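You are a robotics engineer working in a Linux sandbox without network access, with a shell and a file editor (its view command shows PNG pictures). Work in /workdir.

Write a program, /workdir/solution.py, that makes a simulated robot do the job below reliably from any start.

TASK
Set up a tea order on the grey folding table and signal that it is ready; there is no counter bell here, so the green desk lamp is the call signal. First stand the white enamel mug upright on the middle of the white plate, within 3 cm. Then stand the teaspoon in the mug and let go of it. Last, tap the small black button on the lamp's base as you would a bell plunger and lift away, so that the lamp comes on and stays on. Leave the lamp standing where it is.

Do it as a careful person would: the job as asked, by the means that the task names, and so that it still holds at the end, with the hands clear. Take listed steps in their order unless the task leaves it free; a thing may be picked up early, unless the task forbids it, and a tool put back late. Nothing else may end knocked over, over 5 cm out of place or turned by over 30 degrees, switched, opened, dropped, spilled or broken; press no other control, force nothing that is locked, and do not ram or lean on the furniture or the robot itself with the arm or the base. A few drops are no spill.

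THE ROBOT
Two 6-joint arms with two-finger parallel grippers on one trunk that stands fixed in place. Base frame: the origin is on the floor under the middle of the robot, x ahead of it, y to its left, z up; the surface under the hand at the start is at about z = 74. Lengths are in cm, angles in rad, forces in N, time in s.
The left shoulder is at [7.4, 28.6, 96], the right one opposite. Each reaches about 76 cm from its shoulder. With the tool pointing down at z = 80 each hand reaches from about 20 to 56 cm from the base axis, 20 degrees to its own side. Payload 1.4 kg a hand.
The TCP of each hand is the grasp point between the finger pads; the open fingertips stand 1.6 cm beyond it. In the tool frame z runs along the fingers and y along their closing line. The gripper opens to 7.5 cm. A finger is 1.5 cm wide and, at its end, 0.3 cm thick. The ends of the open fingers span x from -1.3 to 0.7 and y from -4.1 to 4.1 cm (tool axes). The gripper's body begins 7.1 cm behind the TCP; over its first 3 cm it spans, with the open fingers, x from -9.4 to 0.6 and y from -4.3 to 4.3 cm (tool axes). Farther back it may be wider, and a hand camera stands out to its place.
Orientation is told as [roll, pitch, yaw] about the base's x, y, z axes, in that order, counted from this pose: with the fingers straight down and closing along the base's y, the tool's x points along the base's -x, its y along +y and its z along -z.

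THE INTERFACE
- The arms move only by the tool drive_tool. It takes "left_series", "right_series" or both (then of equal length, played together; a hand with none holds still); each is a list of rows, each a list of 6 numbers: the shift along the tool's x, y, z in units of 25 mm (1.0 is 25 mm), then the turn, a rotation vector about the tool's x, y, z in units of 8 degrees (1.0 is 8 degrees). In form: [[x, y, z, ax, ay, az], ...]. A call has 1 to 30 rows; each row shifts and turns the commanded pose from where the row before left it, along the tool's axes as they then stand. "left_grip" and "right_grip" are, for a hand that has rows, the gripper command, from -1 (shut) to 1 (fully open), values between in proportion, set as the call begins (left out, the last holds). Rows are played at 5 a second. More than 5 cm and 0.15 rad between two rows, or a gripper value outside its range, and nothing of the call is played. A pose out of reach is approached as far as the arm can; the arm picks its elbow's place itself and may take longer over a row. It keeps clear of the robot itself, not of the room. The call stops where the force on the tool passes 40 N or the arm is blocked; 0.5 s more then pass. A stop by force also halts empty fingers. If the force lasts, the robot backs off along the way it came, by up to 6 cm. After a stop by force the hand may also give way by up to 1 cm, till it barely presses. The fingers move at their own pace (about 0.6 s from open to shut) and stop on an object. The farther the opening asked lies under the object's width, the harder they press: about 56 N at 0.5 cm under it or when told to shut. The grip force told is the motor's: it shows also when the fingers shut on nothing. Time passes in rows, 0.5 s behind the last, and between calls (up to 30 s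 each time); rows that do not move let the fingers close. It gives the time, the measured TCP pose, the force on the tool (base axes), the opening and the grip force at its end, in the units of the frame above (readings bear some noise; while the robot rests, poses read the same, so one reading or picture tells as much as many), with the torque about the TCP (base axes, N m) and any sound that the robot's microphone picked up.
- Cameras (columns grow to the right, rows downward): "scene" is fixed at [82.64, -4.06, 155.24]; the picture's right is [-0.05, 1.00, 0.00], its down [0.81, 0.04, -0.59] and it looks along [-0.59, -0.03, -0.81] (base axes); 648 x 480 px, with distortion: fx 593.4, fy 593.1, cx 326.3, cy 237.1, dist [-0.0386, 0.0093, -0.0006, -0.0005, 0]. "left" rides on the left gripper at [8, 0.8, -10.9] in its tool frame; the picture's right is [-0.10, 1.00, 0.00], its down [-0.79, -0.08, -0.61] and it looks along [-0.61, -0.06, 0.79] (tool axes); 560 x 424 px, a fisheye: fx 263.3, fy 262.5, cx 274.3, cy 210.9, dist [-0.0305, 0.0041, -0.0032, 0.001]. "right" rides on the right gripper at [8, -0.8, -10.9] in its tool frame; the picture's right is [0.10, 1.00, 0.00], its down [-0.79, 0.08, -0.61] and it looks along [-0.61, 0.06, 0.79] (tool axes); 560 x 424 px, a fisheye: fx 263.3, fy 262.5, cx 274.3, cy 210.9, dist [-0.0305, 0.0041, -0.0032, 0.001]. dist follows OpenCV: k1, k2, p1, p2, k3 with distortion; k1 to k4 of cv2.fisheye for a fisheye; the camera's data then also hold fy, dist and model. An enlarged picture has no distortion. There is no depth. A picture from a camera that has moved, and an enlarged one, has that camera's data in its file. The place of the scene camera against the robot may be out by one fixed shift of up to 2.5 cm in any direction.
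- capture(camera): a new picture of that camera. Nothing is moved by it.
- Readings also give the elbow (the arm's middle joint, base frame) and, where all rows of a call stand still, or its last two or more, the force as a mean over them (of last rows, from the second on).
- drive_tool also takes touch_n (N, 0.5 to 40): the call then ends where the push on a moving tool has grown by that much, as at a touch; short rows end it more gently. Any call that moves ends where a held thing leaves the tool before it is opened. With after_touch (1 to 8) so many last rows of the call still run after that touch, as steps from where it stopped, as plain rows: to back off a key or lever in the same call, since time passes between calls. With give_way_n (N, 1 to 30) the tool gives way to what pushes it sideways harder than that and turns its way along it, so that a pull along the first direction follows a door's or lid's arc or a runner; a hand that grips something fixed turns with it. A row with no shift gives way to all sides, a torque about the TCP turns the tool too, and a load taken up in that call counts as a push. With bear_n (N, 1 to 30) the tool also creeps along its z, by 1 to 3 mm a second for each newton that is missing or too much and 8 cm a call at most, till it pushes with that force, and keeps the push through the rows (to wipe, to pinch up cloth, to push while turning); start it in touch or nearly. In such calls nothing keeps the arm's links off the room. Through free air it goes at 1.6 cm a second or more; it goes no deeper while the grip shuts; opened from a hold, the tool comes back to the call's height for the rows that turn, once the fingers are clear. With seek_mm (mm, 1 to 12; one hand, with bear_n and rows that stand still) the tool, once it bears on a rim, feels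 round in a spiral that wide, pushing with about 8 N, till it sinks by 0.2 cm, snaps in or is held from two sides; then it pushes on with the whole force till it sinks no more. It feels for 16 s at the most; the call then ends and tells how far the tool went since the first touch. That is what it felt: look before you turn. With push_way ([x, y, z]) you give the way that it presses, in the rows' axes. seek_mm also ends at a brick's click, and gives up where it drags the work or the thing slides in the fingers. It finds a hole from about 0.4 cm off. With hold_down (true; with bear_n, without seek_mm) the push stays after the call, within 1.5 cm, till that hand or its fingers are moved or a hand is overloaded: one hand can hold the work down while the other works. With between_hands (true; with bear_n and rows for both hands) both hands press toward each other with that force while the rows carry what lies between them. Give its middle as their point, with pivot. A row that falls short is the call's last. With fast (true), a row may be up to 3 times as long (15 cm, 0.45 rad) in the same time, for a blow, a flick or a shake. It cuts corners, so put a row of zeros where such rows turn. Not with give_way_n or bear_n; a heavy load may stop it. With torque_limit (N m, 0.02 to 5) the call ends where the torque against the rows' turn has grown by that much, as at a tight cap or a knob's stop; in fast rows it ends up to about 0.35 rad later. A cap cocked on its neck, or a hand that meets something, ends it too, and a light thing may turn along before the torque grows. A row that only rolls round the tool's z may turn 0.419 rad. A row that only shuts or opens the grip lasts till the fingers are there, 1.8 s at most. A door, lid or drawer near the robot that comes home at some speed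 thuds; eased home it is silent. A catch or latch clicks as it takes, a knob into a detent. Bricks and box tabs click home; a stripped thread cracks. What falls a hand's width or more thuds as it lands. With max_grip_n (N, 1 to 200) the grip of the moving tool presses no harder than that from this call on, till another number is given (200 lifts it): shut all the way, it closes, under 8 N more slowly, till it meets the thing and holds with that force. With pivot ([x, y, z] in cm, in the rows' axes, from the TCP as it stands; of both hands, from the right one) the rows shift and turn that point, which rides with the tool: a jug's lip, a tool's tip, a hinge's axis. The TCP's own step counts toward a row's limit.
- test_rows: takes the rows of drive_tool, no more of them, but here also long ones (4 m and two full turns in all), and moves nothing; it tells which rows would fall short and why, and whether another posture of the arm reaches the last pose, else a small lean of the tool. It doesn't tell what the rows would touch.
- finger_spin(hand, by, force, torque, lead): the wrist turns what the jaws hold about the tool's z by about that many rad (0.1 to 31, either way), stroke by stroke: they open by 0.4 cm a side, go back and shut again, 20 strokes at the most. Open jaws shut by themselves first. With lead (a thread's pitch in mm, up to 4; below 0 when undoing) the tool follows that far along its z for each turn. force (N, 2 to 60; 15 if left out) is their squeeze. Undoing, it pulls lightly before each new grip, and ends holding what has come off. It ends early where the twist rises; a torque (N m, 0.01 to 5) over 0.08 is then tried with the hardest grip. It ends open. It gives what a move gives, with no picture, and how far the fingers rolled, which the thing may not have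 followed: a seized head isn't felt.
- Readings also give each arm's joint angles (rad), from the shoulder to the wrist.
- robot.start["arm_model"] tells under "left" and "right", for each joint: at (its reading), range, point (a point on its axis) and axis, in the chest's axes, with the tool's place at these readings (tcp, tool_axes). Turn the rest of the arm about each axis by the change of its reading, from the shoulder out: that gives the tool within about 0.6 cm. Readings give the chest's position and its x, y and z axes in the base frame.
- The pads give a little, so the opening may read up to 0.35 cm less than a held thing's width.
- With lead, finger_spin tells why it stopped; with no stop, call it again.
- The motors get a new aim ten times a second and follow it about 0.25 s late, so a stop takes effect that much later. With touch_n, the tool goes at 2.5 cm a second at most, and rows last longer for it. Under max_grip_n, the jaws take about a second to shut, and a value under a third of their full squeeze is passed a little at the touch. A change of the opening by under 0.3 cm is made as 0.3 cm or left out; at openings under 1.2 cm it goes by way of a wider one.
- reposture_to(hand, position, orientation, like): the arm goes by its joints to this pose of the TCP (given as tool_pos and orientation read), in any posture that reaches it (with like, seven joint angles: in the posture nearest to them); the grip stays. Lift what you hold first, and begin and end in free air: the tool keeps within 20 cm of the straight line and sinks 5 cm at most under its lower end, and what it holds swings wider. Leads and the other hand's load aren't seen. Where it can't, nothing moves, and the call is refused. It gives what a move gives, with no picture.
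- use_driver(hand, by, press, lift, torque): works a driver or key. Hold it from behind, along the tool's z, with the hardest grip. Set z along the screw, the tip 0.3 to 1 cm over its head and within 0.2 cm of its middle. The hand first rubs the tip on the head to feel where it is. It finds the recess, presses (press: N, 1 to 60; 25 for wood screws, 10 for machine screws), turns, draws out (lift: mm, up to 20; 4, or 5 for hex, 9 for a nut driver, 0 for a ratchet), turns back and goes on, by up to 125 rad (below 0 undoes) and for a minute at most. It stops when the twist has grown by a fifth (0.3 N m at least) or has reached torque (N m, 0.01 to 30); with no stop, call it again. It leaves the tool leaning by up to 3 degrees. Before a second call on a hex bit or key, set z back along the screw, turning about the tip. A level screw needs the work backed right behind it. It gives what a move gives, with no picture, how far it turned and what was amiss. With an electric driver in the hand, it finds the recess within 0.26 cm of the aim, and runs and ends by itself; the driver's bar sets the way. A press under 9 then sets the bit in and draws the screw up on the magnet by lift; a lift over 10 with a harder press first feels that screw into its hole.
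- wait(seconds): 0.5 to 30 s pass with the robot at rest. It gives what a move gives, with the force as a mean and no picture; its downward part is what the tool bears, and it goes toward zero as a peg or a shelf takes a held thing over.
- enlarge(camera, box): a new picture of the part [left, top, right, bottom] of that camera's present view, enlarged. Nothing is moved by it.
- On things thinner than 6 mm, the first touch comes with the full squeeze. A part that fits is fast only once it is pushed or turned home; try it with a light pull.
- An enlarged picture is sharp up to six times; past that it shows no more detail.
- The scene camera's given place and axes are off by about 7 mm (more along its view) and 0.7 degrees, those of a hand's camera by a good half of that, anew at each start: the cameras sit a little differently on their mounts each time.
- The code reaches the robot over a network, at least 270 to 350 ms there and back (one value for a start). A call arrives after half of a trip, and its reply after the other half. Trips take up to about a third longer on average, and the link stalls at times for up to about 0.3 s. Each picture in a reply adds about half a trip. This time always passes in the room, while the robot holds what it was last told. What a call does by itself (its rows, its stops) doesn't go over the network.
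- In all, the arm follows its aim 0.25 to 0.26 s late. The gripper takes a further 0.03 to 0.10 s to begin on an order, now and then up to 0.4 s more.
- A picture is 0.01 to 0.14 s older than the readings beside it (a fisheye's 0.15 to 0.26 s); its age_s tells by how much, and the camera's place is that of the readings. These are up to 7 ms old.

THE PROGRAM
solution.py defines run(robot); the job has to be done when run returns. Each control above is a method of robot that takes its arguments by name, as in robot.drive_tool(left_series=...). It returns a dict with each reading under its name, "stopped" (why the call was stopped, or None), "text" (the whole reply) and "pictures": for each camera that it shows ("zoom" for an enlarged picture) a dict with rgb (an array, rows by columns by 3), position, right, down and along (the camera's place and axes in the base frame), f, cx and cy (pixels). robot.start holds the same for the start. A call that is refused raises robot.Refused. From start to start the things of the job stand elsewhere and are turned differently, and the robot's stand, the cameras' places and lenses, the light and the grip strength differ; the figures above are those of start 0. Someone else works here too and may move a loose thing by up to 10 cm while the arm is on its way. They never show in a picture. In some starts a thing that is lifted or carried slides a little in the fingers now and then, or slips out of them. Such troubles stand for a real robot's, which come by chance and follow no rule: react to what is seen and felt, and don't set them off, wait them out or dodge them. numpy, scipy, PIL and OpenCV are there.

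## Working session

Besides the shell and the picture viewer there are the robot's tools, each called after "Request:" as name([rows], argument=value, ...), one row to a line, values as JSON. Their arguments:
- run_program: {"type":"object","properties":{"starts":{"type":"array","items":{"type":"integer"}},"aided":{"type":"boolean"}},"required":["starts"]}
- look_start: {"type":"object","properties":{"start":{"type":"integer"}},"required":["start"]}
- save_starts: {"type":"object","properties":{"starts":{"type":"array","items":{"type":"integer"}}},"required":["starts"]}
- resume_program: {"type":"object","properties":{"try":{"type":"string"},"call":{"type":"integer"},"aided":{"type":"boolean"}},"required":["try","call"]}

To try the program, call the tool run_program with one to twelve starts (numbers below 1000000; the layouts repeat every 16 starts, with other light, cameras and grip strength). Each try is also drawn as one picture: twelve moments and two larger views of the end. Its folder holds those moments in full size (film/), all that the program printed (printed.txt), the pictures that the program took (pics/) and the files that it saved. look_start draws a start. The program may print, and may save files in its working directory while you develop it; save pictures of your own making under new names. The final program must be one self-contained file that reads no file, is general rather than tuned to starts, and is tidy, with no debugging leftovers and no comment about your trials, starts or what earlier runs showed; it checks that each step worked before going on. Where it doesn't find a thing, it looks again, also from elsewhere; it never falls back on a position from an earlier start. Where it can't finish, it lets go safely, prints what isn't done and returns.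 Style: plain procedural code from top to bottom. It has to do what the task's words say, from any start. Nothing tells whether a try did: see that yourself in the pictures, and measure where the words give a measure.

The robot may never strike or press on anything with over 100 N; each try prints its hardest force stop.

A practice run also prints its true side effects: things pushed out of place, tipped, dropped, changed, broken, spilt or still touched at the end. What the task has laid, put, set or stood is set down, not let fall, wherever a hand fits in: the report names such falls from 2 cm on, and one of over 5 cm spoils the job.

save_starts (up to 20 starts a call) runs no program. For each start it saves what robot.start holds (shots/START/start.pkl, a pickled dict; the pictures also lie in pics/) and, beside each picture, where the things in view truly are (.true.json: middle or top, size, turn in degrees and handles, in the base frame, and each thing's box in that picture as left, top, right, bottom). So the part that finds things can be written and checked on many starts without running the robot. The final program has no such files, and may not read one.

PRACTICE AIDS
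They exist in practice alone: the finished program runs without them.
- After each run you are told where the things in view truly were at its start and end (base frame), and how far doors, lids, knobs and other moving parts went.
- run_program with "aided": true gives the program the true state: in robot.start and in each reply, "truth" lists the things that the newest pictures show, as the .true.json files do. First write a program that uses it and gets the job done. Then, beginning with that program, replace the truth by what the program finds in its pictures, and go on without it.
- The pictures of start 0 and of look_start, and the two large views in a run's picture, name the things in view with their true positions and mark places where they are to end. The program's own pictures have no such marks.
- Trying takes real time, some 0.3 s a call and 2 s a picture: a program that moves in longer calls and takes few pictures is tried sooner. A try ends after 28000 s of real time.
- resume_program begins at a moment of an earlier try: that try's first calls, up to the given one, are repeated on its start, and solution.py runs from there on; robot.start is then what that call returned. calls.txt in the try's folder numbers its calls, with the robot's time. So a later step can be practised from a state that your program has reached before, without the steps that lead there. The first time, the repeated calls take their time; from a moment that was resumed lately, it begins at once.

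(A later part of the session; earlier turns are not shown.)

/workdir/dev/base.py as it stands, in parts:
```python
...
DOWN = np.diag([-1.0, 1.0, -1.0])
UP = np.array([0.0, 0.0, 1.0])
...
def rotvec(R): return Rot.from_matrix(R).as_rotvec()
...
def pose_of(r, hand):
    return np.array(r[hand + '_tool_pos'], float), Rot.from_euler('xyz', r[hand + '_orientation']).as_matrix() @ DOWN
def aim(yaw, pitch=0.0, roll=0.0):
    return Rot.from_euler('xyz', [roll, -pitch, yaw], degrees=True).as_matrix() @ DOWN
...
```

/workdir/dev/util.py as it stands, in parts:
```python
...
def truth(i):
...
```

View /workdir/pics/a.png

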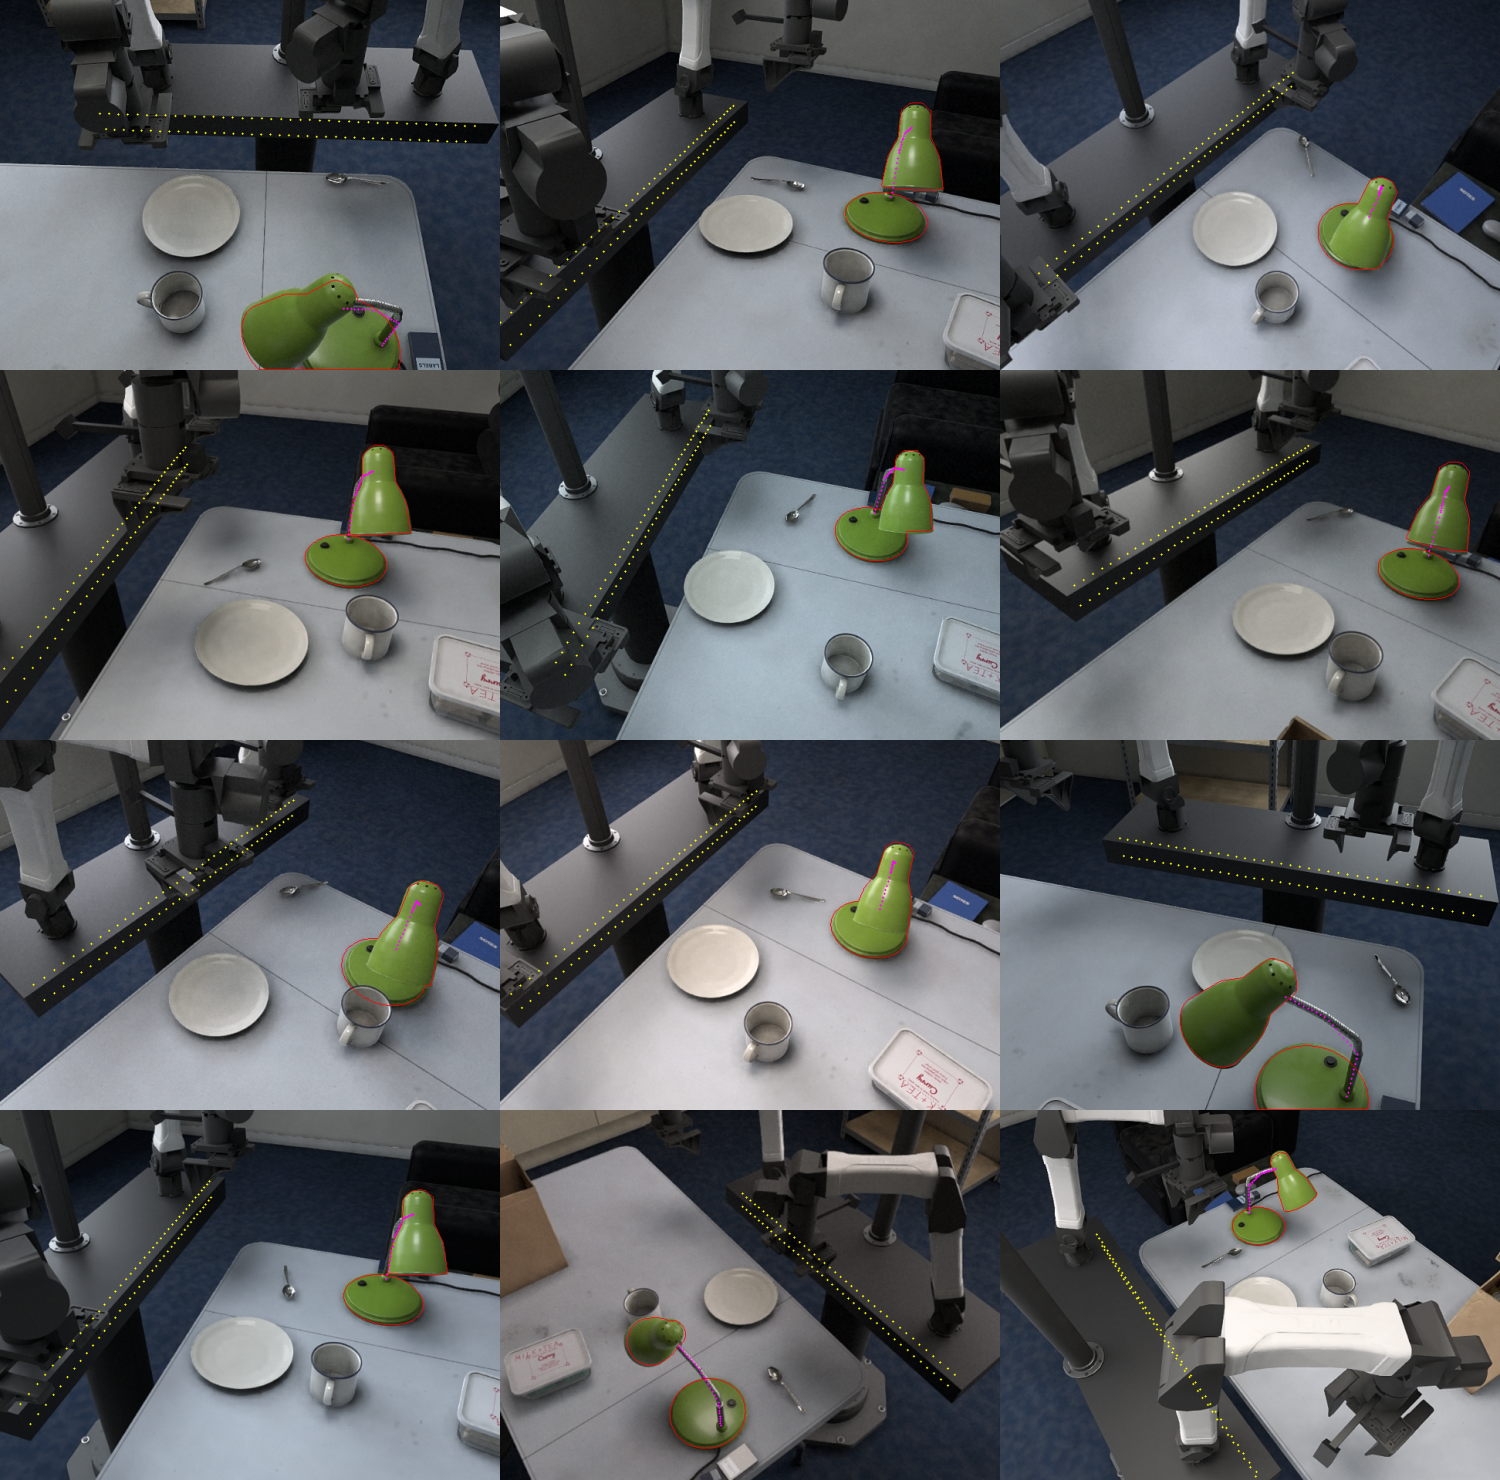

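```bash
cd /workdir; cat > dev/arm.py <<'EOF'
from base import *
SIDE = {'left': 1.0, 'right': -1.0}
UPPER, FORE, WRIST = 26.4, 25.22, 7.38
WRIST_TO_TCP = np.array([4.33, 0.0, 16.7])
Q_MIN = np.array([-2.5, -1.5, 0.24, -1.536, -1.536, -2.059])
Q_MAX = np.array([2.5, 2.0, 3.054, 1.536, 1.536, 2.059])
def solve_arm(hand, P, R):
    """Joint angles, room left to the joint limits, and the points shoulder, elbow, two wrist joints."""
    P, R = np.asarray(P, float).reshape(-1, 3), np.asarray(R).reshape(-1, 3, 3)
    root = np.array([6.0, 30.0 * SIDE[hand], 96.0])
    wrist = P - R @ WRIST_TO_TCP
    q1 = np.arctan2(wrist[:, 1] - root[1], wrist[:, 0] - root[0])
    out = np.c_[np.cos(q1), np.sin(q1), 0 * q1]
    side = np.cross(UP, out)
    z = R[:, :, 2]
    q5 = np.arcsin(np.clip((z * side).sum(1), -1, 1))
    lean = np.arctan2((z * out).sum(1), -z[:, 2])
    along = np.sin(lean)[:, None] * out - np.cos(lean)[:, None] * UP
    front = np.cross(along, side)
    q6 = np.arctan2(-(R[:, :, 1] * front).sum(1), -(R[:, :, 0] * front).sum(1))
    shoulder, knuckle = root + 2.0 * out, wrist - WRIST * along
    r, h = ((knuckle - shoulder) * out).sum(1), knuckle[:, 2] - root[2]
    c = (r * r + h * h - UPPER ** 2 - FORE ** 2) / (2 * UPPER * FORE)
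    bend = np.arccos(np.clip(c, -1, 1))
    q2 = np.arctan2(r, h) - np.arctan2(FORE * np.sin(bend), UPPER + FORE * np.cos(bend))
    q = np.c_[q1, q2, bend + 0.24, np.pi - lean - q2 - bend - 0.24, q5, q6]
    room = np.minimum(q - Q_MIN, Q_MAX - q)
    room[:, 2] = np.minimum(room[:, 2], (UPPER + FORE - np.hypot(r, h)) / 10)
    elbow = shoulder + UPPER * (np.sin(q2)[:, None] * out + np.cos(q2)[:, None] * UP)
    return q, room.min(1), np.stack([shoulder, elbow, knuckle, wrist, wrist + 4.0 * front], 1)
def hand_balls(opening):
    finger = [(-0.3, 0.15, 1.1, 0.6), (0.1, 0.4, -1.0, 0.6), (-1.2, 0.4, -1.0, 0.6), (0.0, 0.9, -3.0, 0.9), (-2.4, 0.7, -3.0, 0.7),
              (-0.2, 1.7, -5.0, 0.9), (-4.5, 0.9, -5.0, 0.8), (-0.2, 2.6, -6.8, 0.9), (-4.5, 1.6, -6.8, 0.9), (-8.4, 1.1, -6.6, 0.9)]
    balls = [(x, s * (opening / 2 + y), z, r) for x, y, z, r in finger for s in (-1, 1)]
    balls += [(x, y, -8.4, 1.4) for x in (-8.3, -4.4, -0.5) for y in (-3.2, 0, 3.2)]
    balls += [(-8.3, 0, -11, 1.8), (-4.3, 0, -12, 3.2), (-4.3, 0, -15.5, 3.2), (2, 0, -13, 1.0), (5, 0, -12.4, 1.0), (8.6, 0, -11.7, 2.4)]
    return np.array(balls)
def arm_balls(hand, P, R, opening):
    P, R = np.asarray(P, float).reshape(-1, 3), np.asarray(R).reshape(-1, 3, 3)
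    q, room, j = solve_arm(hand, P, R)
    b = hand_balls(opening)
    own = P[:, None] + np.einsum('nij,bj->nbi', R, b[:, :3])
    links = [j[:, 1] + t * (j[:, 2] - j[:, 1]) for t in np.linspace(0, 1, 6)] + [j[:, 3], j[:, 4]]
    return np.concatenate([own, np.stack(links, 1)], 1), np.r_[b[:, 3], np.full(8, 4.2)], room
def cone_gap(X, a, b, ra, rb):
    """Distance of points from a solid cone frustum with flat ends."""
    a, b = np.asarray(a, float), np.asarray(b, float)
    length = np.linalg.norm(b - a)
    s = (X - a) @ (b - a) / length
    off = np.sqrt(np.maximum(((X - a) ** 2).sum(-1) - s * s, 0)) - (ra + (rb - ra) * np.clip(s / length, 0, 1))
    end = np.maximum(-s, s - length)
    return np.hypot(np.maximum(off, 0), np.maximum(end, 0)) + np.minimum(np.maximum(off, end), 0)
LAMP_PARTS = [((0, 0, 0), (0, 0, 2.2), 8.8, 8.3), ((0, 5.4, 0), (0, 5.4, 14), 1.2, 1.0), ((0, 5.6, 13.5), (0.8, 0.3, 20.8), 1.0, 1.0),
              ((0.8, 0.5, 20.6), (2.2, -4.6, 24.6), 1.0, 1.0), ((2.3, -4.6, 29.2), (3.2, -8.2, 24.6), 2.6, 2.9),
              ((3.2, -8.2, 24.6), (3.7, -10.2, 22.0), 3.2, 4.5), ((3.7, -10.2, 22.0), (4.6, -13.5, 17.7), 4.5, 5.4)]
def gaps(X, world):
    g = {'table': X[..., 2] - 74.0,
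         'stand': np.hypot(np.maximum(X[..., 0] - 17, 0), np.maximum(X[..., 2] - 86, 0))}
    if 'plate' in world:
        c = np.r_[world['plate'][:2], 74]; g['plate'] = cone_gap(X, c, c + 2 * UP, 10, 10)
    if 'mug' in world:
        c = world['mug']; g['mug'] = cone_gap(X, c - 8 * UP, c, 4.1, 4.3)
        h = c + 5.5 * world['handle'] - 3 * UP
        g['handle'] = np.linalg.norm(X - h, axis=-1) - 2.2
    if 'lamp' in world:
        L = X - world['lamp']
        d = [cone_gap(L, *part) for part in LAMP_PARTS]
        g['foot'], g['lamp'] = d[0], np.min(d[1:], 0)
    return g
def clearance(hand, P, R, opening, world, touch=(), detail=False):
    X, radii, room = arm_balls(hand, P, R, opening)
    out={}
    for name, g in gaps(X, world).items():
        g = g - radii
        if name in touch: g = g[:, 10:]
        out[name]=g.min(1)
    if detail: return out, room
    return np.min(list(out.values()),0), room
EOF
python3 - <<'EOF'
import sys; sys.path.insert(0,'/workdir/dev')
from arm import *; from util import *
log=pickle.load(open('runs/004_start8/log.pkl','rb'))
for h,r,z,hp in log[:9:2]:
    q,room,j=solve_arm(h,*pose_of(r,h)); print(q.round(2),np.round(r[h+'_joint angles'],2),j[0,1].round(1),r[h+'_elbow'])
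def world(i):
    T=truth(i)
    return dict(plate=np.array(T['side plate']['centre']),mug=np.array(T['enamel mug']['centre'][:2]+[82]),handle=np.array([0,-1.,0]),lamp=np.array(T['lamp button']['centre'][:2]+[74])+[5,-2,0])
for i in range(16):
    W=world(i); res=[]
    for s in (1,-1):
      best=[]
      for yaw in range(-90,91,10):
        for p in range(10,66,5):
            R=aim(yaw,p); n=s*R[:,1]
            if n@W['handle']>np.cos(np.radians(38)): continue
            P=W['mug']+3.8*n-1.5*UP
            Ps=[P,P+1.5*UP,P-6*R[:,2]]
            d,room=clearance('right',Ps,[R]*3,3.0,W,('mug','handle'),True)
            m={k:v.min() for k,v in d.items()}
            if room.min()>0.08: best.append((min(min(v for k,v in m.items() if k not in('mug','handle')),4)+min(0,m['mug']-.5)-0.02*p,yaw,p,min(m,key=m.get),round(m['lamp'],1),round(room.min(),2)))
      best.sort(reverse=True); print(i,W['mug'][:2],s,[(round(float(b[0]),1),)+tuple(float(x) if not isinstance(x,str) else x for x in b[1:]) for b in best[:3]])
EOF
```

```text
[[ 0.33  0.36  1.62  1.16  0.01 -0.33]] [0.34 0.37 0.   1.62 1.16 1.57 0.33] [ 16.8 -26.3 120.7] [16.82, -26.19, 120.59]
[[ 0.48 -0.15  2.47 -0.08 -0.38 -0.3 ]] [ 0.48 -0.14  0.    2.47 -0.08  1.95  0.3 ] [  4.4 -30.8 122.1] [4.39, -30.8, 122.1]
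[[ 0.39  0.07  2.03  0.54 -0.2  -0.34]] [0.39 0.07 0.   2.03 0.54 1.77 0.34] [  9.6 -28.5 122.3] [9.59, -28.5, 122.3]
[[ 0.51  0.9   1.11  1.5  -0.59  0.95]] [ 0.51  0.9   0.    1.11  1.5   2.16 -0.95] [ 25.8 -18.9 112.4] [25.81, -18.92, 112.29]
[[-0.    0.79  1.38  0.    0.    0.  ]] [-0.    0.79  0.    1.38  0.01  1.57 -0.  ] [ 26.8 -30.  114.6] [26.8, -29.99, 114.49]
0 [ 54.6  -19.25] 1 [(3.8, 90.0, 10.0, 'mug', 7.1, 0.39), (3.8, 80.0, 10.0, 'mug', 6.4, 0.42), (3.8, 70.0, 10.0, 'mug', 6.0, 0.44)]
0 [ 54.6  -19.25] -1 [(3.8, -40.0, 10.0, 'mug', 12.0, 0.45), (3.8, -50.0, 10.0, 'mug', 11.8, 0.43), (3.8, -60.0, 10.0, 'mug', 11.5, 0.4)]
1 [56.9  -5.95] 1 [(3.6, 90.0, 20.0, 'mug', 4.4, 0.12), (3.5, 90.0, 25.0, 'mug', 5.1, 0.22), (3.5, 80.0, 25.0, 'mug', 4.7, 0.31)]
1 [56.9  -5.95] -1 [(3.6, -40.0, 20.0, 'mug', 6.5, 0.12), (3.5, 40.0, 25.0, 'mug', 5.4, 0.12), (3.5, -40.0, 25.0, 'mug', 6.3, 0.21)]
2 [ 50.8  -10.35] 1 [(3.7, 90.0, 15.0, 'mug', 4.1, 0.52), (3.6, 90.0, 20.0, 'mug', 4.7, 0.58), (3.6, 80.0, 20.0, 'mug', 4.1, 0.66)]
2 [ 50.8  -10.35] -1 [(3.8, -40.0, 10.0, 'mug', 7.4, 0.46), (3.8, -50.0, 10.0, 'mug', 7.3, 0.43), (3.8, -60.0, 10.0, 'mug', 7.0, 0.39)]
3 [64.5  -7.45] 1 [(2.9, 80.0, 50.0, 'mug', 3.9, 0.17), (2.7, 80.0, 55.0, 'mug', 4.8, 0.27), (1.8, 70.0, 50.0, 'mug', 2.8, 0.39)]
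3 [64.5  -7.45] -1 [(3.1, 40.0, 45.0, 'mug', 4.3, 0.21), (3.0, 50.0, 50.0, 'mug', 4.9, 0.2), (2.8, 40.0, 50.0, 'mug', 4.8, 0.39)]
4 [ 63.   -23.05] 1 [(3.6, 50.0, 20.0, 'mug', 12.3, 0.09), (3.5, 70.0, 25.0, 'mug', 15.2, 0.13), (3.5, 60.0, 25.0, 'mug', 14.2, 0.21)]
4 [ 63.   -23.05] -1 [(3.6, -40.0, 20.0, 'mug', 18.1, 0.08), (3.5, -40.0, 25.0, 'mug', 17.8, 0.23), (3.5, -50.0, 25.0, 'mug', 16.6, 0.18)]
5 [ 60.8  -20.05] 1 [(3.7, 50.0, 15.0, 'mug', 7.9, 0.08), (3.7, 60.0, 15.0, 'mug', 8.7, 0.1), (3.6, 60.0, 20.0, 'mug', 9.5, 0.25)]
5 [ 60.8  -20.05] -1 [(3.7, -40.0, 15.0, 'mug', 14.9, 0.1), (3.7, -50.0, 15.0, 'mug', 12.9, 0.08), (3.6, -40.0, 20.0, 'mug', 14.5, 0.25)]
6 [61.3  -4.85] 1 [(-1.5, 90.0, 65.0, 'mug', 0.4, 0.33), (-1.7, 80.0, 65.0, 'mug', 0.2, 0.5), (-1.7, 90.0, 60.0, 'lamp', -0.3, 0.29)]
6 [61.3  -4.85] -1 [(-1.2, 70.0, 65.0, 'mug', 0.7, 0.36), (-1.2, 60.0, 65.0, 'mug', 0.7, 0.64), (-1.3, 50.0, 65.0, 'mug', 0.6, 0.88)]
7 [ 54.8  -17.25] 1 [(3.8, 90.0, 10.0, 'mug', 13.8, 0.37), (3.8, 80.0, 10.0, 'mug', 13.3, 0.4), (3.8, 70.0, 10.0, 'mug', 13.1, 0.42)]
7 [ 54.8  -17.25] -1 [(3.8, -40.0, 10.0, 'mug', 19.2, 0.42), (3.8, -50.0, 10.0, 'mug', 18.7, 0.4), (3.8, -60.0, 10.0, 'mug', 16.8, 0.37)]
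8 [ 55.9  -14.15] 1 [(3.8, 90.0, 10.0, 'mug', 6.3, 0.28), (3.8, 80.0, 10.0, 'mug', 5.6, 0.27), (3.8, 70.0, 10.0, 'mug', 5.3, 0.25)]
8 [ 55.9  -14.15] -1 [(3.8, -40.0, 10.0, 'mug', 11.2, 0.27), (3.8, -50.0, 10.0, 'mug', 11.0, 0.28), (3.8, -60.0, 10.0, 'mug', 10.8, 0.28)]
9 [ 58.1  -14.15] 1 [(3.8, 90.0, 10.0, 'mug', 8.1, 0.08), (3.7, 90.0, 15.0, 'mug', 8.6, 0.16), (3.7, 80.0, 15.0, 'mug', 7.9, 0.19)]
9 [ 58.1  -14.15] -1 [(3.8, -60.0, 10.0, 'mug', 11.8, 0.08), (3.7, -40.0, 15.0, 'mug', 11.7, 0.21), (3.7, -50.0, 15.0, 'mug', 11.4, 0.18)]
10 [ 57.5  -21.75] 1 [(3.8, 90.0, 10.0, 'mug', 7.7, 0.27), (3.8, 80.0, 10.0, 'mug', 7.3, 0.3), (3.8, 70.0, 10.0, 'mug', 7.1, 0.29)]
10 [ 57.5  -21.75] -1 [(3.8, -40.0, 10.0, 'mug', 13.1, 0.26), (3.8, -50.0, 10.0, 'mug', 12.8, 0.29), (3.8, -60.0, 10.0, 'mug', 11.1, 0.3)]
11 [ 59.3  -16.05] 1 [(3.7, 90.0, 15.0, 'mug', 12.0, 0.09), (3.7, 80.0, 15.0, 'mug', 11.8, 0.13), (3.7, 70.0, 15.0, 'mug', 11.3, 0.15)]
11 [ 59.3  -16.05] -1 [(3.7, -40.0, 15.0, 'mug', 16.3, 0.15), (3.7, -50.0, 15.0, 'mug', 14.6, 0.13), (3.7, -60.0, 15.0, 'mug', 12.3, 0.09)]
12 [59.9  -5.45] 1 [(-0.8, 80.0, 65.0, 'mug', 1.1, 0.5), (-0.8, 90.0, 65.0, 'mug', 1.1, 0.42), (-0.8, 70.0, 65.0, 'mug', 1.1, 0.64)]
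12 [59.9  -5.45] -1 [(-0.8, 40.0, 65.0, 'mug', 1.1, 0.96), (-0.8, 50.0, 65.0, 'mug', 1.1, 0.91), (-0.8, 60.0, 65.0, 'mug', 1.0, 0.74)]
13 [69.7  -7.85] 1 [(1.0, 70.0, 60.0, 'mug', 4.9, 0.13), (0.9, 60.0, 55.0, 'mug', 2.9, 0.2), (0.7, 50.0, 55.0, 'mug', 1.9, 0.32)]
13 [69.7  -7.85] -1 [(0.9, 40.0, 60.0, 'mug', 6.5, 0.19), (-0.6, 40.0, 65.0, 'mug', 7.2, 0.32), (-0.6, 50.0, 65.0, 'mug', 7.5, 0.11)]
14 [60.6  -6.05] 1 [(-0.6, 90.0, 65.0, 'mug', 1.4, 0.38), (-0.6, 80.0, 65.0, 'mug', 1.3, 0.49), (-0.7, 70.0, 65.0, 'mug', 1.2, 0.63)]
14 [60.6  -6.05] -1 [(-0.6, 70.0, 60.0, 'mug', 0.8, 0.34), (-0.6, 60.0, 60.0, 'mug', 0.8, 0.62), (-0.6, 50.0, 65.0, 'mug', 1.4, 0.9)]
15 [ 52.9  -16.95] 1 [(3.8, 90.0, 10.0, 'mug', 14.4, 0.43), (3.8, 80.0, 10.0, 'mug', 13.8, 0.46), (3.8, 70.0, 10.0, 'mug', 13.5, 0.48)]
15 [ 52.9  -16.95] -1 [(3.8, 50.0, 10.0, 'mug', 14.2, 0.12), (3.8, 40.0, 10.0, 'mug', 14.9, 0.18), (3.8, -40.0, 10.0, 'mug', 19.5, 0.48)]
```

```bash
cd /workdir; cat > dev/mk.sh <<'EOF'
#!/bin/bash
# concatenate dev modules into solution.py
cd /workdir/dev; cat "$@" | grep -v -E '^from (base|arm|rings|util|motion) import' > ../solution.py
EOF
chmod +x dev/mk.sh
cat > dev/motion.py <<'EOF'
from arm import *
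def axes(poses):
    p = np.asarray(poses, float)
    return Rot.from_euler('xyz', np.stack([p[..., 5], -p[..., 4], p[..., 3]], -1), degrees=True).as_matrix() @ DOWN
def read_pose(r, hand):
    roll, pitch, yaw = np.degrees(r[hand + '_orientation'])
    return np.r_[r[hand + '_tool_pos'], yaw, -pitch, roll]
def between(a, b, step=2.5, turn=6.5):
    n = int(np.ceil(max(np.linalg.norm(b[:3] - a[:3]) / step, np.linalg.norm(b[3:] - a[3:]) / turn, 1)))
    return np.linspace(a, b, n + 1)[1:]
def to_rows(poses):
    R = axes(poses)
    return [[float(v) for v in np.r_[R[i].T @ (poses[i + 1, :3] - poses[i, :3]) / 2.5, rotvec(R[i].T @ R[i + 1]) / np.radians(8)]] for i in range(len(poses) - 1)]
EOF
cat > dev/p_calib.py <<'EOF'
import pickle
def run(robot):
    s=robot.start; log=[]; T={t['name']:t for t in s['truth']}
    W=dict(plate=np.array(T['side plate']['centre']),mug=np.array(T['enamel mug']['centre'][:2]+[82])+[0,1.55,0],handle=np.array([0,-1.,0]),lamp=np.array(T['lamp button']['centre'][:2]+[74])+[5,-2,0])
    cmd={h:read_pose(s,h) for h in SIDE}
    def go(h,p,**k):
        path=np.vstack([cmd[h],between(cmd[h],np.array(p,float))])
        for i in range(0,len(path)-1,30): r=robot.drive_tool(**{h+'_series':to_rows(path[i:i+31])},**k)
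        cmd[h]=path[-1]; print(h,np.round(p),(read_pose(r,h)-p).round(1),r['stopped']); return r
    rng=np.random.default_rng(1)
    go('left',[30,35,98,0,10,0]); go('right',[30,-40,98,0,10,0])
    for h in SIDE:
        home=cmd[h].copy(); n=0; tries=0
        r=go(h,home,**{h+'_grip':1}); log.append((h,r,robot.capture(camera=h)['pictures'][h]))
        r=go(h,home,**{h+'_grip':-1});r=go(h,home); log.append((h,r,robot.capture(camera=h)['pictures'][h]))
        while n<12 and tries<20000:
            tries+=1
            p=np.r_[rng.uniform([25,-30,83],[60,30,100]),rng.uniform(-100,100),rng.uniform(-25,50),0]
            if p[1]*SIDE[h]<-15: continue
            R=axes(p); cam=p[:3]+R@[8,0,-10.9]
            def vis(X):
                d=R.T@(X-cam); al=d@[-.61,0,.79]; u=d[1]/al; v=d@[-.79,0,-.61]/al
                return al>0 and abs(u)<0.85 and -0.7<v<0.25 and (v<-0.15 or abs(u)>0.3)
            if not(vis(W['plate']) and (vis(W['mug']) or vis(W['lamp']+[-5,2,3]))): continue
            path=np.vstack([between(cmd[h],p),between(p,home)])
            c,room=clearance(h,path[:,:3],axes(path),0,W)
            if c.min()<4 or room.min()<0.1: continue
            r=go(h,p); r=robot.wait(seconds=0.5); log.append((h,r,robot.capture(camera=h)['pictures'][h])); n+=1
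        go(h,home)
    pickle.dump((s,log),open('log.pkl','wb'))
EOF
dev/mk.sh base.py arm.py motion.py p_calib.py
```

```text
(no output)
```

Request:
run_program(starts=[2,7,9,15], aided=true)

```text
start 2: the program ran to its end; ended at 134 s after 86 calls; force stops 0; side effects: none; picture: runs/005_start2/film.png
truly, at the start (base frame, cm): enamel mug middle [50.8, -11.9, 78.0], turned -90.0 degrees; side plate middle [31.9, -2.9, 75.0], turned -170.0 degrees; teaspoon middle [30.8, 26.8, 74.7], turned 140.0 degrees; lamp button middle [49.2, 17.3, 76.6], slid to -0.0 (shut 0.0, open 0.3); lamp neck middle [54.5, 18.7, 91.3], turned to 0.2 degrees (shut -35.0, open 30.0); lamp gooseneck middle [55.7, 13.2, 96.7], turned to -0.0 degrees (shut -70.0, open 70.0); lamp shade middle [57.7, 6.4, 97.9], turned to 0.0 degrees (shut -50.0, open 40.0); desk lamp middle [54.2, 15.3, 80.8], turned -90.0 degrees; packet of labels middle [55.8, 28.6, 74.6], turned -90.0 degrees; pencil eraser middle [62.5, 28.1, 74.8], turned -98.0 degrees
truly, at the end (base frame, cm): enamel mug middle [50.8, -11.9, 78.0], turned -90.0 degrees; side plate middle [31.9, -2.9, 75.0], turned -170.0 degrees; teaspoon middle [30.8, 26.8, 74.7], turned 140.0 degrees; lamp button middle [49.2, 17.3, 76.6], slid to -0.0 (shut 0.0, open 0.3); lamp neck middle [54.5, 18.7, 91.3], turned to 0.2 degrees (shut -35.0, open 30.0); lamp gooseneck middle [55.7, 13.2, 96.7], turned to -0.0 degrees (shut -70.0, open 70.0); packet of labels middle [55.8, 28.6, 74.6], turned -90.0 degrees; desk lamp middle [54.2, 15.3, 80.8], turned -90.0 degrees; lamp shade middle [57.7, 6.4, 97.9], turned to 0.0 degrees (shut -50.0, open 40.0); pencil eraser middle [62.5, 28.1, 74.8], turned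 -98.0 degrees
truly, parts that move: lamp button slides from 0 (shut) to 3 (open) mm: -0 at the start, -0 to -0 on the way, -0 at the end; lamp neck turns from -35 (shut) to 30 (open) degrees: 0.2 at the start, 0.2 to 0.2 on the way, 0.2 at the end; lamp gooseneck turns from -70 (shut) to 70 (open) degrees: -0 at the start, -0 to -0 on the way, -0 at the end; lamp shade turns from -50 (shut) to 40 (open) degrees: 0 at the start, 0 to 0 on the way, 0 at the end
left [30 35 98  0 10  0] [-0.1  0.1 -0.1 -0.1 -0.4  0.2] None
right [ 30 -40  98   0  10   0] [ 0.  -0.2 -0.1 -0.1 -0.3  0. ] None
left [30. 35. 98.  0. 10.  0.] [-0.2  0.1 -0.1 -0.1 -0.4  0.2] None
left [30. 35. 98.  0. 10.  0.] [-0.2  0.1 -0.1  0.  -0.4  0. ] None
left [30. 35. 98.  0. 10.  0.] [-0.2  0.1 -0.1  0.  -0.4  0. ] None
left [ 30.  -1.  98. -15.  19.   0.] [-0.1  0.1  0.2  0.2 -0.1 -0.8] None
left [30. -7. 90. 33.  9.  0.] [ 0.   0.1  0.3  0.  -0.  -0.1] None
left [ 28.  -1.  87. -73.  13.   0.] [-0.1 -0.1 -0.3  0.2 -0.6  0. ] None
left [35.  3. 92. -0.  7.  0.] [-0.2 -0.1  0.2 -0.5  0.  -0.6] None
left [ 38.   4.  94. -50.   5.   0.] [0.  0.1 0.2 0.3 0.4 0.1] None
left [ 38.  11.  86. -29.  16.   0.] [-0.3 -0.2 -0.3 -0.3 -0.6 -0.4] None
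left [ 30.   3.  93. -74.  29.   0.] [ 0.2  0.  -0.1  0.5 -0.2  0.1] None
left [ 37.  11.  87. -30.   4.   0.] [-0.3 -0.1  0.1 -0.6  0.4 -0.5] None
left [ 33.   6.  92. -11.  19.   0.] [ 0.  -0.1 -0.3 -0.1 -0.5  0. ] None
left [ 47.  19.  99. -68.  37.   0.] [-0.2  0.   0.1  0.2  0.   0.2] None
left [29. -3. 85.  9. 22.  0.] [-0.1  0.1  0.2  0.1 -0.5 -0.4] None
left [ 30.  28.  99. -71.  48.   0.] [-0.3  0.1 -0.4  0.2 -0.5 -0.4] None
left [30. 35. 98.  0. 10.  0.] [-0.1 -0.2 -0.2 -0.5  0.2 -0.4] None
right [ 30. -40.  98.   0.  10.   0.] [-0.  -0.1 -0.1  0.1 -0.3  0. ] None
right [ 30. -40.  98.   0.  10.   0.] [-0.  -0.  -0.1  0.1 -0.4  0. ] None
right [ 30. -40.  98.   0.  10.   0.] [-0.  -0.  -0.1  0.1 -0.4  0. ] None
right [36. -9. 86. 92. 35.  0.] [-0.2 -0.3 -0.1 -0.4 -0.5 -0.1] None
right [25. -2. 93. 78. 13.  0.] [-0.1 -0.3  0.   0.3  0.3  0. ] None
right [ 30.  -3. 100.  19.  18.   0.] [-0.2  0.1 -0.3  0.3 -0.1  0.1] None
right [ 34. -17.  99.  24.   8.   0.] [ 0.2  0.  -0.1  0.1  0.1 -0.4] None
right [ 27.  -8.  98. -39.  -1.   0.] [ 0.3 -0.  -0.2  0.2 -0.  -0.5] None
right [30. -8. 90. 91. 26.  0.] [ 0.1  0.2  0.4  0.1  0.1 -0.9] None
right [29. -9. 89. 50. 30.  0.] [ 0.1  0.1 -0.   0.2 -0.6  0.2] None
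right [ 39. -12.  84.  89.  31.   0.] [-0.2  0.   0.1 -0.  -0.3 -0.2] None
right [ 38. -17.  84.  47.  47.   0.] [-0.   0.1 -0.1  0.5 -0.6  0.3] None
right [ 31. -25.  84.  27.  22.   0.] [-0.2  0.1 -0.2  0.4 -0.4  0.1] None
right [ 25. -18.  93.  15.  37.   0.] [-0.2 -0.1 -0.3  0.1 -0.5  0.1] None
right [28. -8. 90.  3.  1.  0.] [-0.2  0.   0.1  0.3  0.2 -0.1] None
right [ 30. -40.  98.   0.  10.   0.] [-0.2 -0.1  0.   0.1 -0.  -0.3] None

start 7: the program ran to its end; ended at 133 s after 86 calls; force stops 0; side effects: none; picture: runs/005_start7/film.png
truly, at the start (base frame, cm): enamel mug middle [54.8, -18.8, 78.0], turned -90.0 degrees; side plate middle [34.8, -8.0, 75.0], turned 63.0 degrees; teaspoon middle [39.8, 20.3, 74.7], turned -158.0 degrees; lamp button middle [54.2, 22.3, 76.6], slid to -0.0 (shut 0.0, open 0.3); lamp gooseneck middle [60.7, 18.2, 96.7], turned to -0.0 degrees (shut -70.0, open 70.0); lamp shade middle [62.7, 11.4, 97.9], turned to 0.0 degrees (shut -50.0, open 40.0); lamp neck middle [59.5, 23.7, 91.3], turned to 0.2 degrees (shut -35.0, open 30.0); desk lamp middle [59.2, 20.3, 80.8], turned -90.0 degrees
truly, at the end (base frame, cm): enamel mug middle [54.8, -18.8, 78.0], turned -90.0 degrees; side plate middle [34.8, -8.0, 75.0], turned 63.0 degrees; teaspoon middle [39.8, 20.3, 74.7], turned -158.0 degrees; lamp button middle [54.2, 22.3, 76.6], slid to -0.0 (shut 0.0, open 0.3); lamp neck middle [59.5, 23.7, 91.3], turned to 0.2 degrees (shut -35.0, open 30.0); lamp gooseneck middle [60.7, 18.2, 96.7], turned to -0.0 degrees (shut -70.0, open 70.0); packet of labels middle [60.8, 33.6, 74.6], turned -90.0 degrees; desk lamp middle [59.2, 20.3, 80.8], turned -90.0 degrees; lamp shade middle [62.7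, 11.4, 97.9], turned to 0.0 degrees (shut -50.0, open 40.0); pencil eraser middle [67.5, 33.1, 74.8], turned -98.0 degrees
truly, parts that move: lamp button slides from 0 (shut) to 3 (open) mm: -0 at the start, -0 to -0 on the way, -0 at the end; lamp gooseneck turns from -70 (shut) to 70 (open) degrees: -0 at the start, -0 to -0 on the way, -0 at the end; lamp shade turns from -50 (shut) to 40 (open) degrees: 0 at the start, 0 to 0 on the way, 0 at the end; lamp neck turns from -35 (shut) to 30 (open) degrees: 0.2 at the start, 0.2 to 0.2 on the way, 0.2 at the end; locking tongue turns from 0 (shut) to 60 (open) degrees: -6 at the start, -6 to -6 on the way, -6 at the end; locking tab turns from 0 (shut) to 90 (open) degrees: -0 at the start, -0 to -0 on the way, -0 at the end
left [30 35 98  0 10  0] [0.  0.1 0.1 0.1 0.3 0.4] None
right [ 30 -40  98   0  10   0] [-0.1 -0.3 -0.1 -0.1 -0.3 -0.2] None
left [30. 35. 98.  0. 10.  0.] [0.  0.1 0.1 0.1 0.2 0.4] None
left [30. 35. 98.  0. 10.  0.] [0.1 0.  0.  0.2 0.3 0.2] None
left [30. 35. 98.  0. 10.  0.] [0.1 0.  0.  0.2 0.2 0.2] None
left [ 30.  -1.  98. -15.  19.   0.] [-0.1  0.4 -0.1  0.  -0.1 -0.5] None
left [30. -7. 90. 33.  9.  0.] [ 0.1  0.4  0.2  0.   0.3 -0.2] None
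left [35.  3. 92. -0.  7.  0.] [ 0.2  0.1 -0.4  0.4 -0.   0.6] None
left [ 38.  11.  86. -29.  16.   0.] [-0.1  0.  -0.5 -0.1 -0.6  0.5] None
left [ 35.  19.  91. -45.  -4.   0.] [-0.4  0.1 -0.2 -0.  -0.4 -0.5] None
left [ 30.   3.  93. -74.  29.   0.] [ 0.1  0.1 -0.3  1.  -0.8 -0.2] None
left [ 37.  11.  87. -30.   4.   0.] [ 0.   0.   0.2 -0.4  0.7 -0.5] None
left [ 33.   6.  92. -11.  19.   0.] [-0.   0.  -0.2 -0.3 -0.5  0. ] None
left [ 31.  20.  97. -33.   1.   0.] [-0.2  0.  -0.5  0.  -0.9  0. ] None
left [29. -3. 85.  9. 22.  0.] [-0.1  0.2  0.2 -0.1 -0.1 -0.5] None
left [ 30.  28.  99. -71.  48.   0.] [-0.3  0.2 -0.2  0.2 -0.6 -0.1] None
left [ 40.  13.  96. -78.  46.   0.] [-0.3  0.1 -0.2  0.2  0.1 -0.3] None
left [30. 35. 98.  0. 10.  0.] [-0.2 -0.1 -0.1 -0.4  0.2 -0.3] None
right [ 30. -40.  98.   0.  10.   0.] [-0.1 -0.2 -0.2  0.  -0.3 -0.1] None
right [ 30. -40.  98.   0.  10.   0.] [-0.1 -0.1 -0.2 -0.1 -0.2  0.1] None
right [ 30. -40.  98.   0.  10.   0.] [-0.1 -0.1 -0.2 -0.1 -0.2  0.1] None
right [ 30.  -3. 100.  19.  18.   0.] [-0.1 -0.1  0.1 -0.1  0.1  0.4] None
right [ 34. -17.  99.  24.   8.   0.] [ 0.1  0.2 -0.   0.   0.4  0. ] None
right [ 47. -29.  99.  28.  11.   0.] [-0.4  0.2  0.1  0.   0.2 -0.2] None
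right [ 41. -21.  84.  36.  44.   0.] [ 0.3 -0.5  0.3  0.5 -0.  -1. ] None
right [ 39. -12.  84.  89.  31.   0.] [-0.2 -0.1  0.1 -0.2  0.1 -0.3] None
right [ 38. -17.  84.  47.  47.   0.] [-0.1  0.2 -0.3  0.5 -0.2  0.2] None
right [39.  5. 84. -8. 17.  0.] [-0.  -0.1  0.3  0.1  0.8  0.2] None
right [ 43. -22.  83.  59.  43.   0.] [-0.3  0.2  0.1  0.2  0.1 -0.7] None
right [ 35.  11.  88. -26.  29.   0.] [ 0.  -0.1  0.4  0.2 -0.   0.3] None
right [ 49. -20.  93.  87.  43.   0.] [-0.2 -0.1  0.1  0.1 -0.4  0. ] None
right [ 40. -17.  91.  64.  41.   0.] [-0.   0.  -0.1  0.2  0.1  0.1] None
right [ 28. -15.  88. -65.  10.   0.] [ 0.2  0.  -0.1  0.4  0.3  0.1] None
right [ 30. -40.  98.   0.  10.   0.] [ 0.   0.1 -0.1 -0.2  0.2 -0.1] None

start 9: the program ran to its end; ended at 125 s after 86 calls; force stops 0; side effects: none; picture: runs/005_start9/film.png
truly, at the start (base frame, cm): enamel mug middle [58.1, -15.7, 78.0], turned -90.0 degrees; side plate middle [39.7, -11.1, 75.0], turned 97.0 degrees; teaspoon middle [41.9, 15.6, 74.7], turned -72.0 degrees; lamp button middle [59.2, 17.3, 76.6], slid to -0.0 (shut 0.0, open 0.3); lamp gooseneck middle [65.7, 13.2, 96.7], turned to -0.0 degrees (shut -70.0, open 70.0); lamp neck middle [64.5, 18.7, 91.3], turned to 0.2 degrees (shut -35.0, open 30.0); lamp shade middle [67.7, 6.4, 97.9], turned to 0.0 degrees (shut -50.0, open 40.0)
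truly, at the end (base frame, cm): enamel mug middle [58.1, -15.7, 78.0], turned -90.0 degrees; side plate middle [39.7, -11.1, 75.0], turned 97.0 degrees; teaspoon middle [41.9, 15.6, 74.7], turned -72.0 degrees; lamp button middle [59.2, 17.3, 76.6], slid to -0.0 (shut 0.0, open 0.3); lamp neck middle [64.5, 18.7, 91.3], turned to 0.2 degrees (shut -35.0, open 30.0); lamp gooseneck middle [65.7, 13.2, 96.7], turned to -0.0 degrees (shut -70.0, open 70.0); packet of labels middle [65.8, 28.6, 74.6], turned -90.0 degrees
truly, parts that move: lamp button slides from 0 (shut) to 3 (open) mm: -0 at the start, -0 to -0 on the way, -0 at the end; lamp gooseneck turns from -70 (shut) to 70 (open) degrees: -0 at the start, -0 to -0 on the way, -0 at the end; lamp neck turns from -35 (shut) to 30 (open) degrees: 0.2 at the start, 0.2 to 0.2 on the way, 0.2 at the end; lamp shade turns from -50 (shut) to 40 (open) degrees: 0 at the start, 0 to 0 on the way, 0 at the end; locking tongue turns from 0 (shut) to 60 (open) degrees: -6 at the start, -6 to -6 on the way, -6 at the end; locking tab turns from 0 (shut) to 90 (open) degrees: -0 at the start, -0 to -0 on the way, -0 at the end
left [30 35 98  0 10  0] [-0.1  0.1  0.3  0.   0.1  0.5] None
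right [ 30 -40  98   0  10   0] [-0.1 -0.1 -0.  -0.1 -0.5 -0.1] None
left [30. 35. 98.  0. 10.  0.] [-0.1  0.1  0.2  0.   0.   0.5] None
left [30. 35. 98.  0. 10.  0.] [-0.1  0.1  0.2 -0.1  0.1  0.4] None
left [30. 35. 98.  0. 10.  0.] [-0.1  0.1  0.1 -0.1  0.1  0.4] None
left [ 47.  21.  93. -48.  38.   0.] [-0.5  0.5 -0.1  0.8 -0.5 -0.4] None
left [ 43.   1.  96. -70.  36.   0.] [-0.1 -0.   0.2 -0.3  0.7  0.2] None
left [ 30.  -1.  98. -15.  19.   0.] [-0.   0.1  0.  -0.2  0.1 -0.1] None
left [30. -7. 90. 33.  9.  0.] [ 0.   0.2  0.2  0.1  0.4 -0.2] None
left [35.  3. 92. -0.  7.  0.] [ 0.   0.1 -0.4  0.2 -0.4  0.6] None
left [ 38.  11.  86. -29.  16.   0.] [-0.2  0.1 -0.3  0.2 -0.7  0.1] None
left [ 30.   3.  93. -74.  29.   0.] [ 0.1  0.1 -0.1  0.5 -0.3  0. ] None
left [ 40.   6.  91. -17.  27.   0.] [-0.3 -0.1  0.2 -0.4 -0.  -0.3] None
left [ 37.  11.  87. -30.   4.   0.] [-0.   0.1  0.3  0.1  0.5  0.3] None
left [ 33.   6.  92. -11.  19.   0.] [ 0.1 -0.1 -0.1 -0.2 -0.1 -0.2] None
left [ 41.  11.  98. -22.  28.   0.] [-0.3  0.2 -0.5  0.3 -1.1  0.5] None
left [ 31.  20.  97. -33.   1.   0.] [ 0.2 -0.1  0.1  0.3  0.2  0.1] None
left [30. 35. 98.  0. 10.  0.] [-0.   0.  -0.   0.1 -0.6  0.3] None
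right [ 30. -40.  98.   0.  10.   0.] [-0.1  0.  -0.   0.  -0.5  0. ] None
right [ 30. -40.  98.   0.  10.   0.] [-0.1 -0.  -0.  -0.1 -0.5  0. ] None
right [ 30. -40.  98.   0.  10.   0.] [-0.1 -0.  -0.  -0.1 -0.5  0. ] None
right [29. -3. 85.  9. 22.  0.] [-0.2 -0.2  0.  -0.1 -0.4 -0.1] None
right [ 30.  -3. 100.  19.  18.   0.] [-0.  -0.1  0.1  0.   0.5  0. ] None
right [ 34. -17.  99.  24.   8.   0.] [ 0.3  0.2  0.1 -0.1  0.5 -0.4] None
right [ 33.   4.  92. -25.  31.   0.] [-0.2 -0.   0.3 -0.1 -0.7  0.5] None
right [ 47. -29.  99.  28.  11.   0.] [-0.1  0.   0.2 -0.4  0.  -0.2] None
right [ 41. -21.  84.  36.  44.   0.] [ 0.3 -0.3  0.2  0.3 -0.2 -0.7] None
right [ 39. -12.  84.  89.  31.   0.] [-0.  -0.   0.2 -0.   0.3 -0.4] None
right [ 38. -17.  84.  47.  47.   0.] [ 0.   0.2 -0.1  0.1 -0.2  0.7] None
right [39.  5. 84. -8. 17.  0.] [ 0.1 -0.3  0.3  0.1  0.5  0.3] None
right [ 26. -11.  94. -34.  20.   0.] [-0.1  0.3 -0.1  0.3 -0.3  0.2] None
right [ 43. -22.  83.  59.  43.   0.] [-0.2 -0.   0.1  0.3 -0.1 -0.8] None
right [ 35.  11.  88. -26.  29.   0.] [ 0.2 -0.2  0.3 -0.2  0.1  0.2] None
right [ 30. -40.  98.   0.  10.   0.] [-0.3  0.1 -0.   0.   0.1 -0.4] None

start 15: the program ran to its end; ended at 129 s after 86 calls; force stops 0; side effects: none; picture: runs/005_start15/film.png
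truly, at the start (base frame, cm): enamel mug middle [52.9, -18.5, 78.0], turned -90.0 degrees; side plate middle [33.3, -0.7, 75.0], turned -67.0 degrees; teaspoon middle [34.0, 28.1, 74.7], turned -174.0 degrees; lamp button middle [54.2, 22.3, 76.6], slid to -0.0 (shut 0.0, open 0.3); lamp gooseneck middle [60.7, 18.2, 96.7], turned to -0.0 degrees (shut -70.0, open 70.0); lamp neck middle [59.5, 23.7, 91.3], turned to 0.2 degrees (shut -35.0, open 30.0); lamp shade middle [62.7, 11.4, 97.9], turned to 0.0 degrees (shut -50.0, open 40.0); desk lamp middle [59.2, 20.3, 80.8], turned -90.0 degrees
truly, at the end (base frame, cm): enamel mug middle [52.9, -18.5, 78.0], turned -90.0 degrees; side plate middle [33.3, -0.7, 75.0], turned -67.0 degrees; teaspoon middle [34.0, 28.1, 74.7], turned -174.0 degrees; lamp button middle [54.2, 22.3, 76.6], slid to -0.0 (shut 0.0, open 0.3); lamp neck middle [59.5, 23.7, 91.3], turned to 0.2 degrees (shut -35.0, open 30.0); lamp gooseneck middle [60.7, 18.2, 96.7], turned to -0.0 degrees (shut -70.0, open 70.0); packet of labels middle [60.8, 33.6, 74.6], turned -90.0 degrees; desk lamp middle [59.2, 20.3, 80.8], turned -90.0 degrees; lamp shade middle [62.7, 11.4, 97.9], turned to 0.0 degrees (shut -50.0, open 40.0); pencil eraser middle [67.5, 33.1, 74.8], turned -98.0 degrees
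truly, parts that move: lamp button slides from 0 (shut) to 3 (open) mm: -0 at the start, -0 to -0 on the way, -0 at the end; lamp gooseneck turns from -70 (shut) to 70 (open) degrees: -0 at the start, -0 to -0 on the way, -0 at the end; lamp neck turns from -35 (shut) to 30 (open) degrees: 0.2 at the start, 0.2 to 0.2 on the way, 0.2 at the end; lamp shade turns from -50 (shut) to 40 (open) degrees: 0 at the start, 0 to 0 on the way, 0 at the end; locking tongue turns from 0 (shut) to 60 (open) degrees: -6 at the start, -6 to -6 on the way, -6 at the end; locking tab turns from 0 (shut) to 90 (open) degrees: -0 at the start, -0 to -0 on the way, -0 at the end
left [30 35 98  0 10  0] [ 0.   0.1  0.   0.2 -0.1  0.1] None
right [ 30 -40  98   0  10   0] [ 0.1 -0.1 -0.1 -0.1 -0.4  0. ] None
left [30. 35. 98.  0. 10.  0.] [ 0.   0.1  0.   0.2 -0.1  0.1] None
left [30. 35. 98.  0. 10.  0.] [ 0.   0.1  0.   0.1 -0.2  0.1] None
left [30. 35. 98.  0. 10.  0.] [ 0.   0.1  0.   0.1 -0.2  0.1] None
left [ 30.  -1.  98. -15.  19.   0.] [ 0.   0.1  0.  -0.  -0.  -0.6] None
left [30. -7. 90. 33.  9.  0.] [ 0.   0.5  0.2 -0.1  0.   0. ] None
left [35.  3. 92. -0.  7.  0.] [ 0.2  0.1 -0.4  0.3 -0.3  0.4] None
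left [ 35.  25.  92. -39. -12.   0.] [ 0.1 -0.2 -0.1  0.1  0.  -0.4] None
left [ 38.  11.  86. -29.  16.   0.] [ 0.1  0.2  0.  -0.2 -0.6 -0.3] None
left [ 35.  19.  91. -45.  -4.   0.] [-0.2  0.1 -0.2  0.3 -0.2 -0.5] None
left [ 45.  22.  86. -79.   5.   0.] [-0.3 -0.   0.1  0.1 -0.2 -0.1] None
left [ 30.   3.  93. -74.  29.   0.] [-0.  -0.  -0.2 -0.1 -0.4 -0.5] None
left [ 37.  11.  87. -30.   4.   0.] [-0.2  0.1  0.  -0.7  0.3 -0.3] None
left [ 33.   6.  92. -11.  19.   0.] [ 0.2  0.2 -0.2 -0.3 -0.3 -0.4] None
left [ 31.  20.  97. -33.   1.   0.] [-0.1  0.3 -0.3  0.2 -0.6 -0.2] None
left [29. -3. 85.  9. 22.  0.] [-0.2  0.4 -0.1  0.  -0.4 -0.3] None
left [30. 35. 98.  0. 10.  0.] [-0.1  0.2 -0.1  0.3  0.1  0.1] None
right [ 30. -40.  98.   0.  10.   0.] [-0.   0.  -0.2  0.  -0.5  0.1] None
right [ 30. -40.  98.   0.  10.   0.] [ 0.   0.  -0.2  0.1 -0.4 -0.1] None
right [ 30. -40.  98.   0.  10.   0.] [ 0.   0.  -0.2  0.1 -0.4 -0.1] None
right [36. -9. 86. 92. 35.  0.] [-0.  -0.4  0.1 -0.8 -0.4  0.1] None
right [25. -2. 93. 78. 13.  0.] [-0.1 -0.4  0.1  0.1  0.3  0.1] None
right [ 30.  -3. 100.  19.  18.   0.] [-0.3 -0.  -0.4  0.6 -0.5 -0.2] None
right [ 34. -17.  99.  24.   8.   0.] [ 0.   0.3 -0.1 -0.2  0.5 -0.4] None
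right [30. -8. 90. 91. 26.  0.] [ 0.3 -0.2  0.2 -0.5 -0.  -0.6] None
right [ 39. -12.  84.  89.  31.   0.] [-0.3 -0.3  0.  -0.  -0.5  0. ] None
right [ 38. -17.  84.  47.  47.   0.] [ 0.1  0.2 -0.2  0.6 -0.3  0.3] None
right [ 35.  11.  88. -26.  29.   0.] [ 0.2 -0.4  0.4 -0.1  0.3  0.5] None
right [ 49. -20.  93.  87.  43.   0.] [-0.1 -0.   0.1 -0.1 -0.3 -0.4] None
right [ 40. -17.  91.  64.  41.   0.] [ 0.2 -0.1 -0.3 -0.2  0.1  0.5] None
right [28. -4. 96. 99. 13.  0.] [-0.2  0.  -0.1  0.2  0.4 -0.1] None
right [ 40. -12.  95.  69.   0.   0.] [0.1 0.3 0.2 0.5 0.4 0.1] None
right [ 30. -40.  98.   0.  10.   0.] [ 0.2 -0.1 -0.   0.4 -0.6 -0.4] None
```

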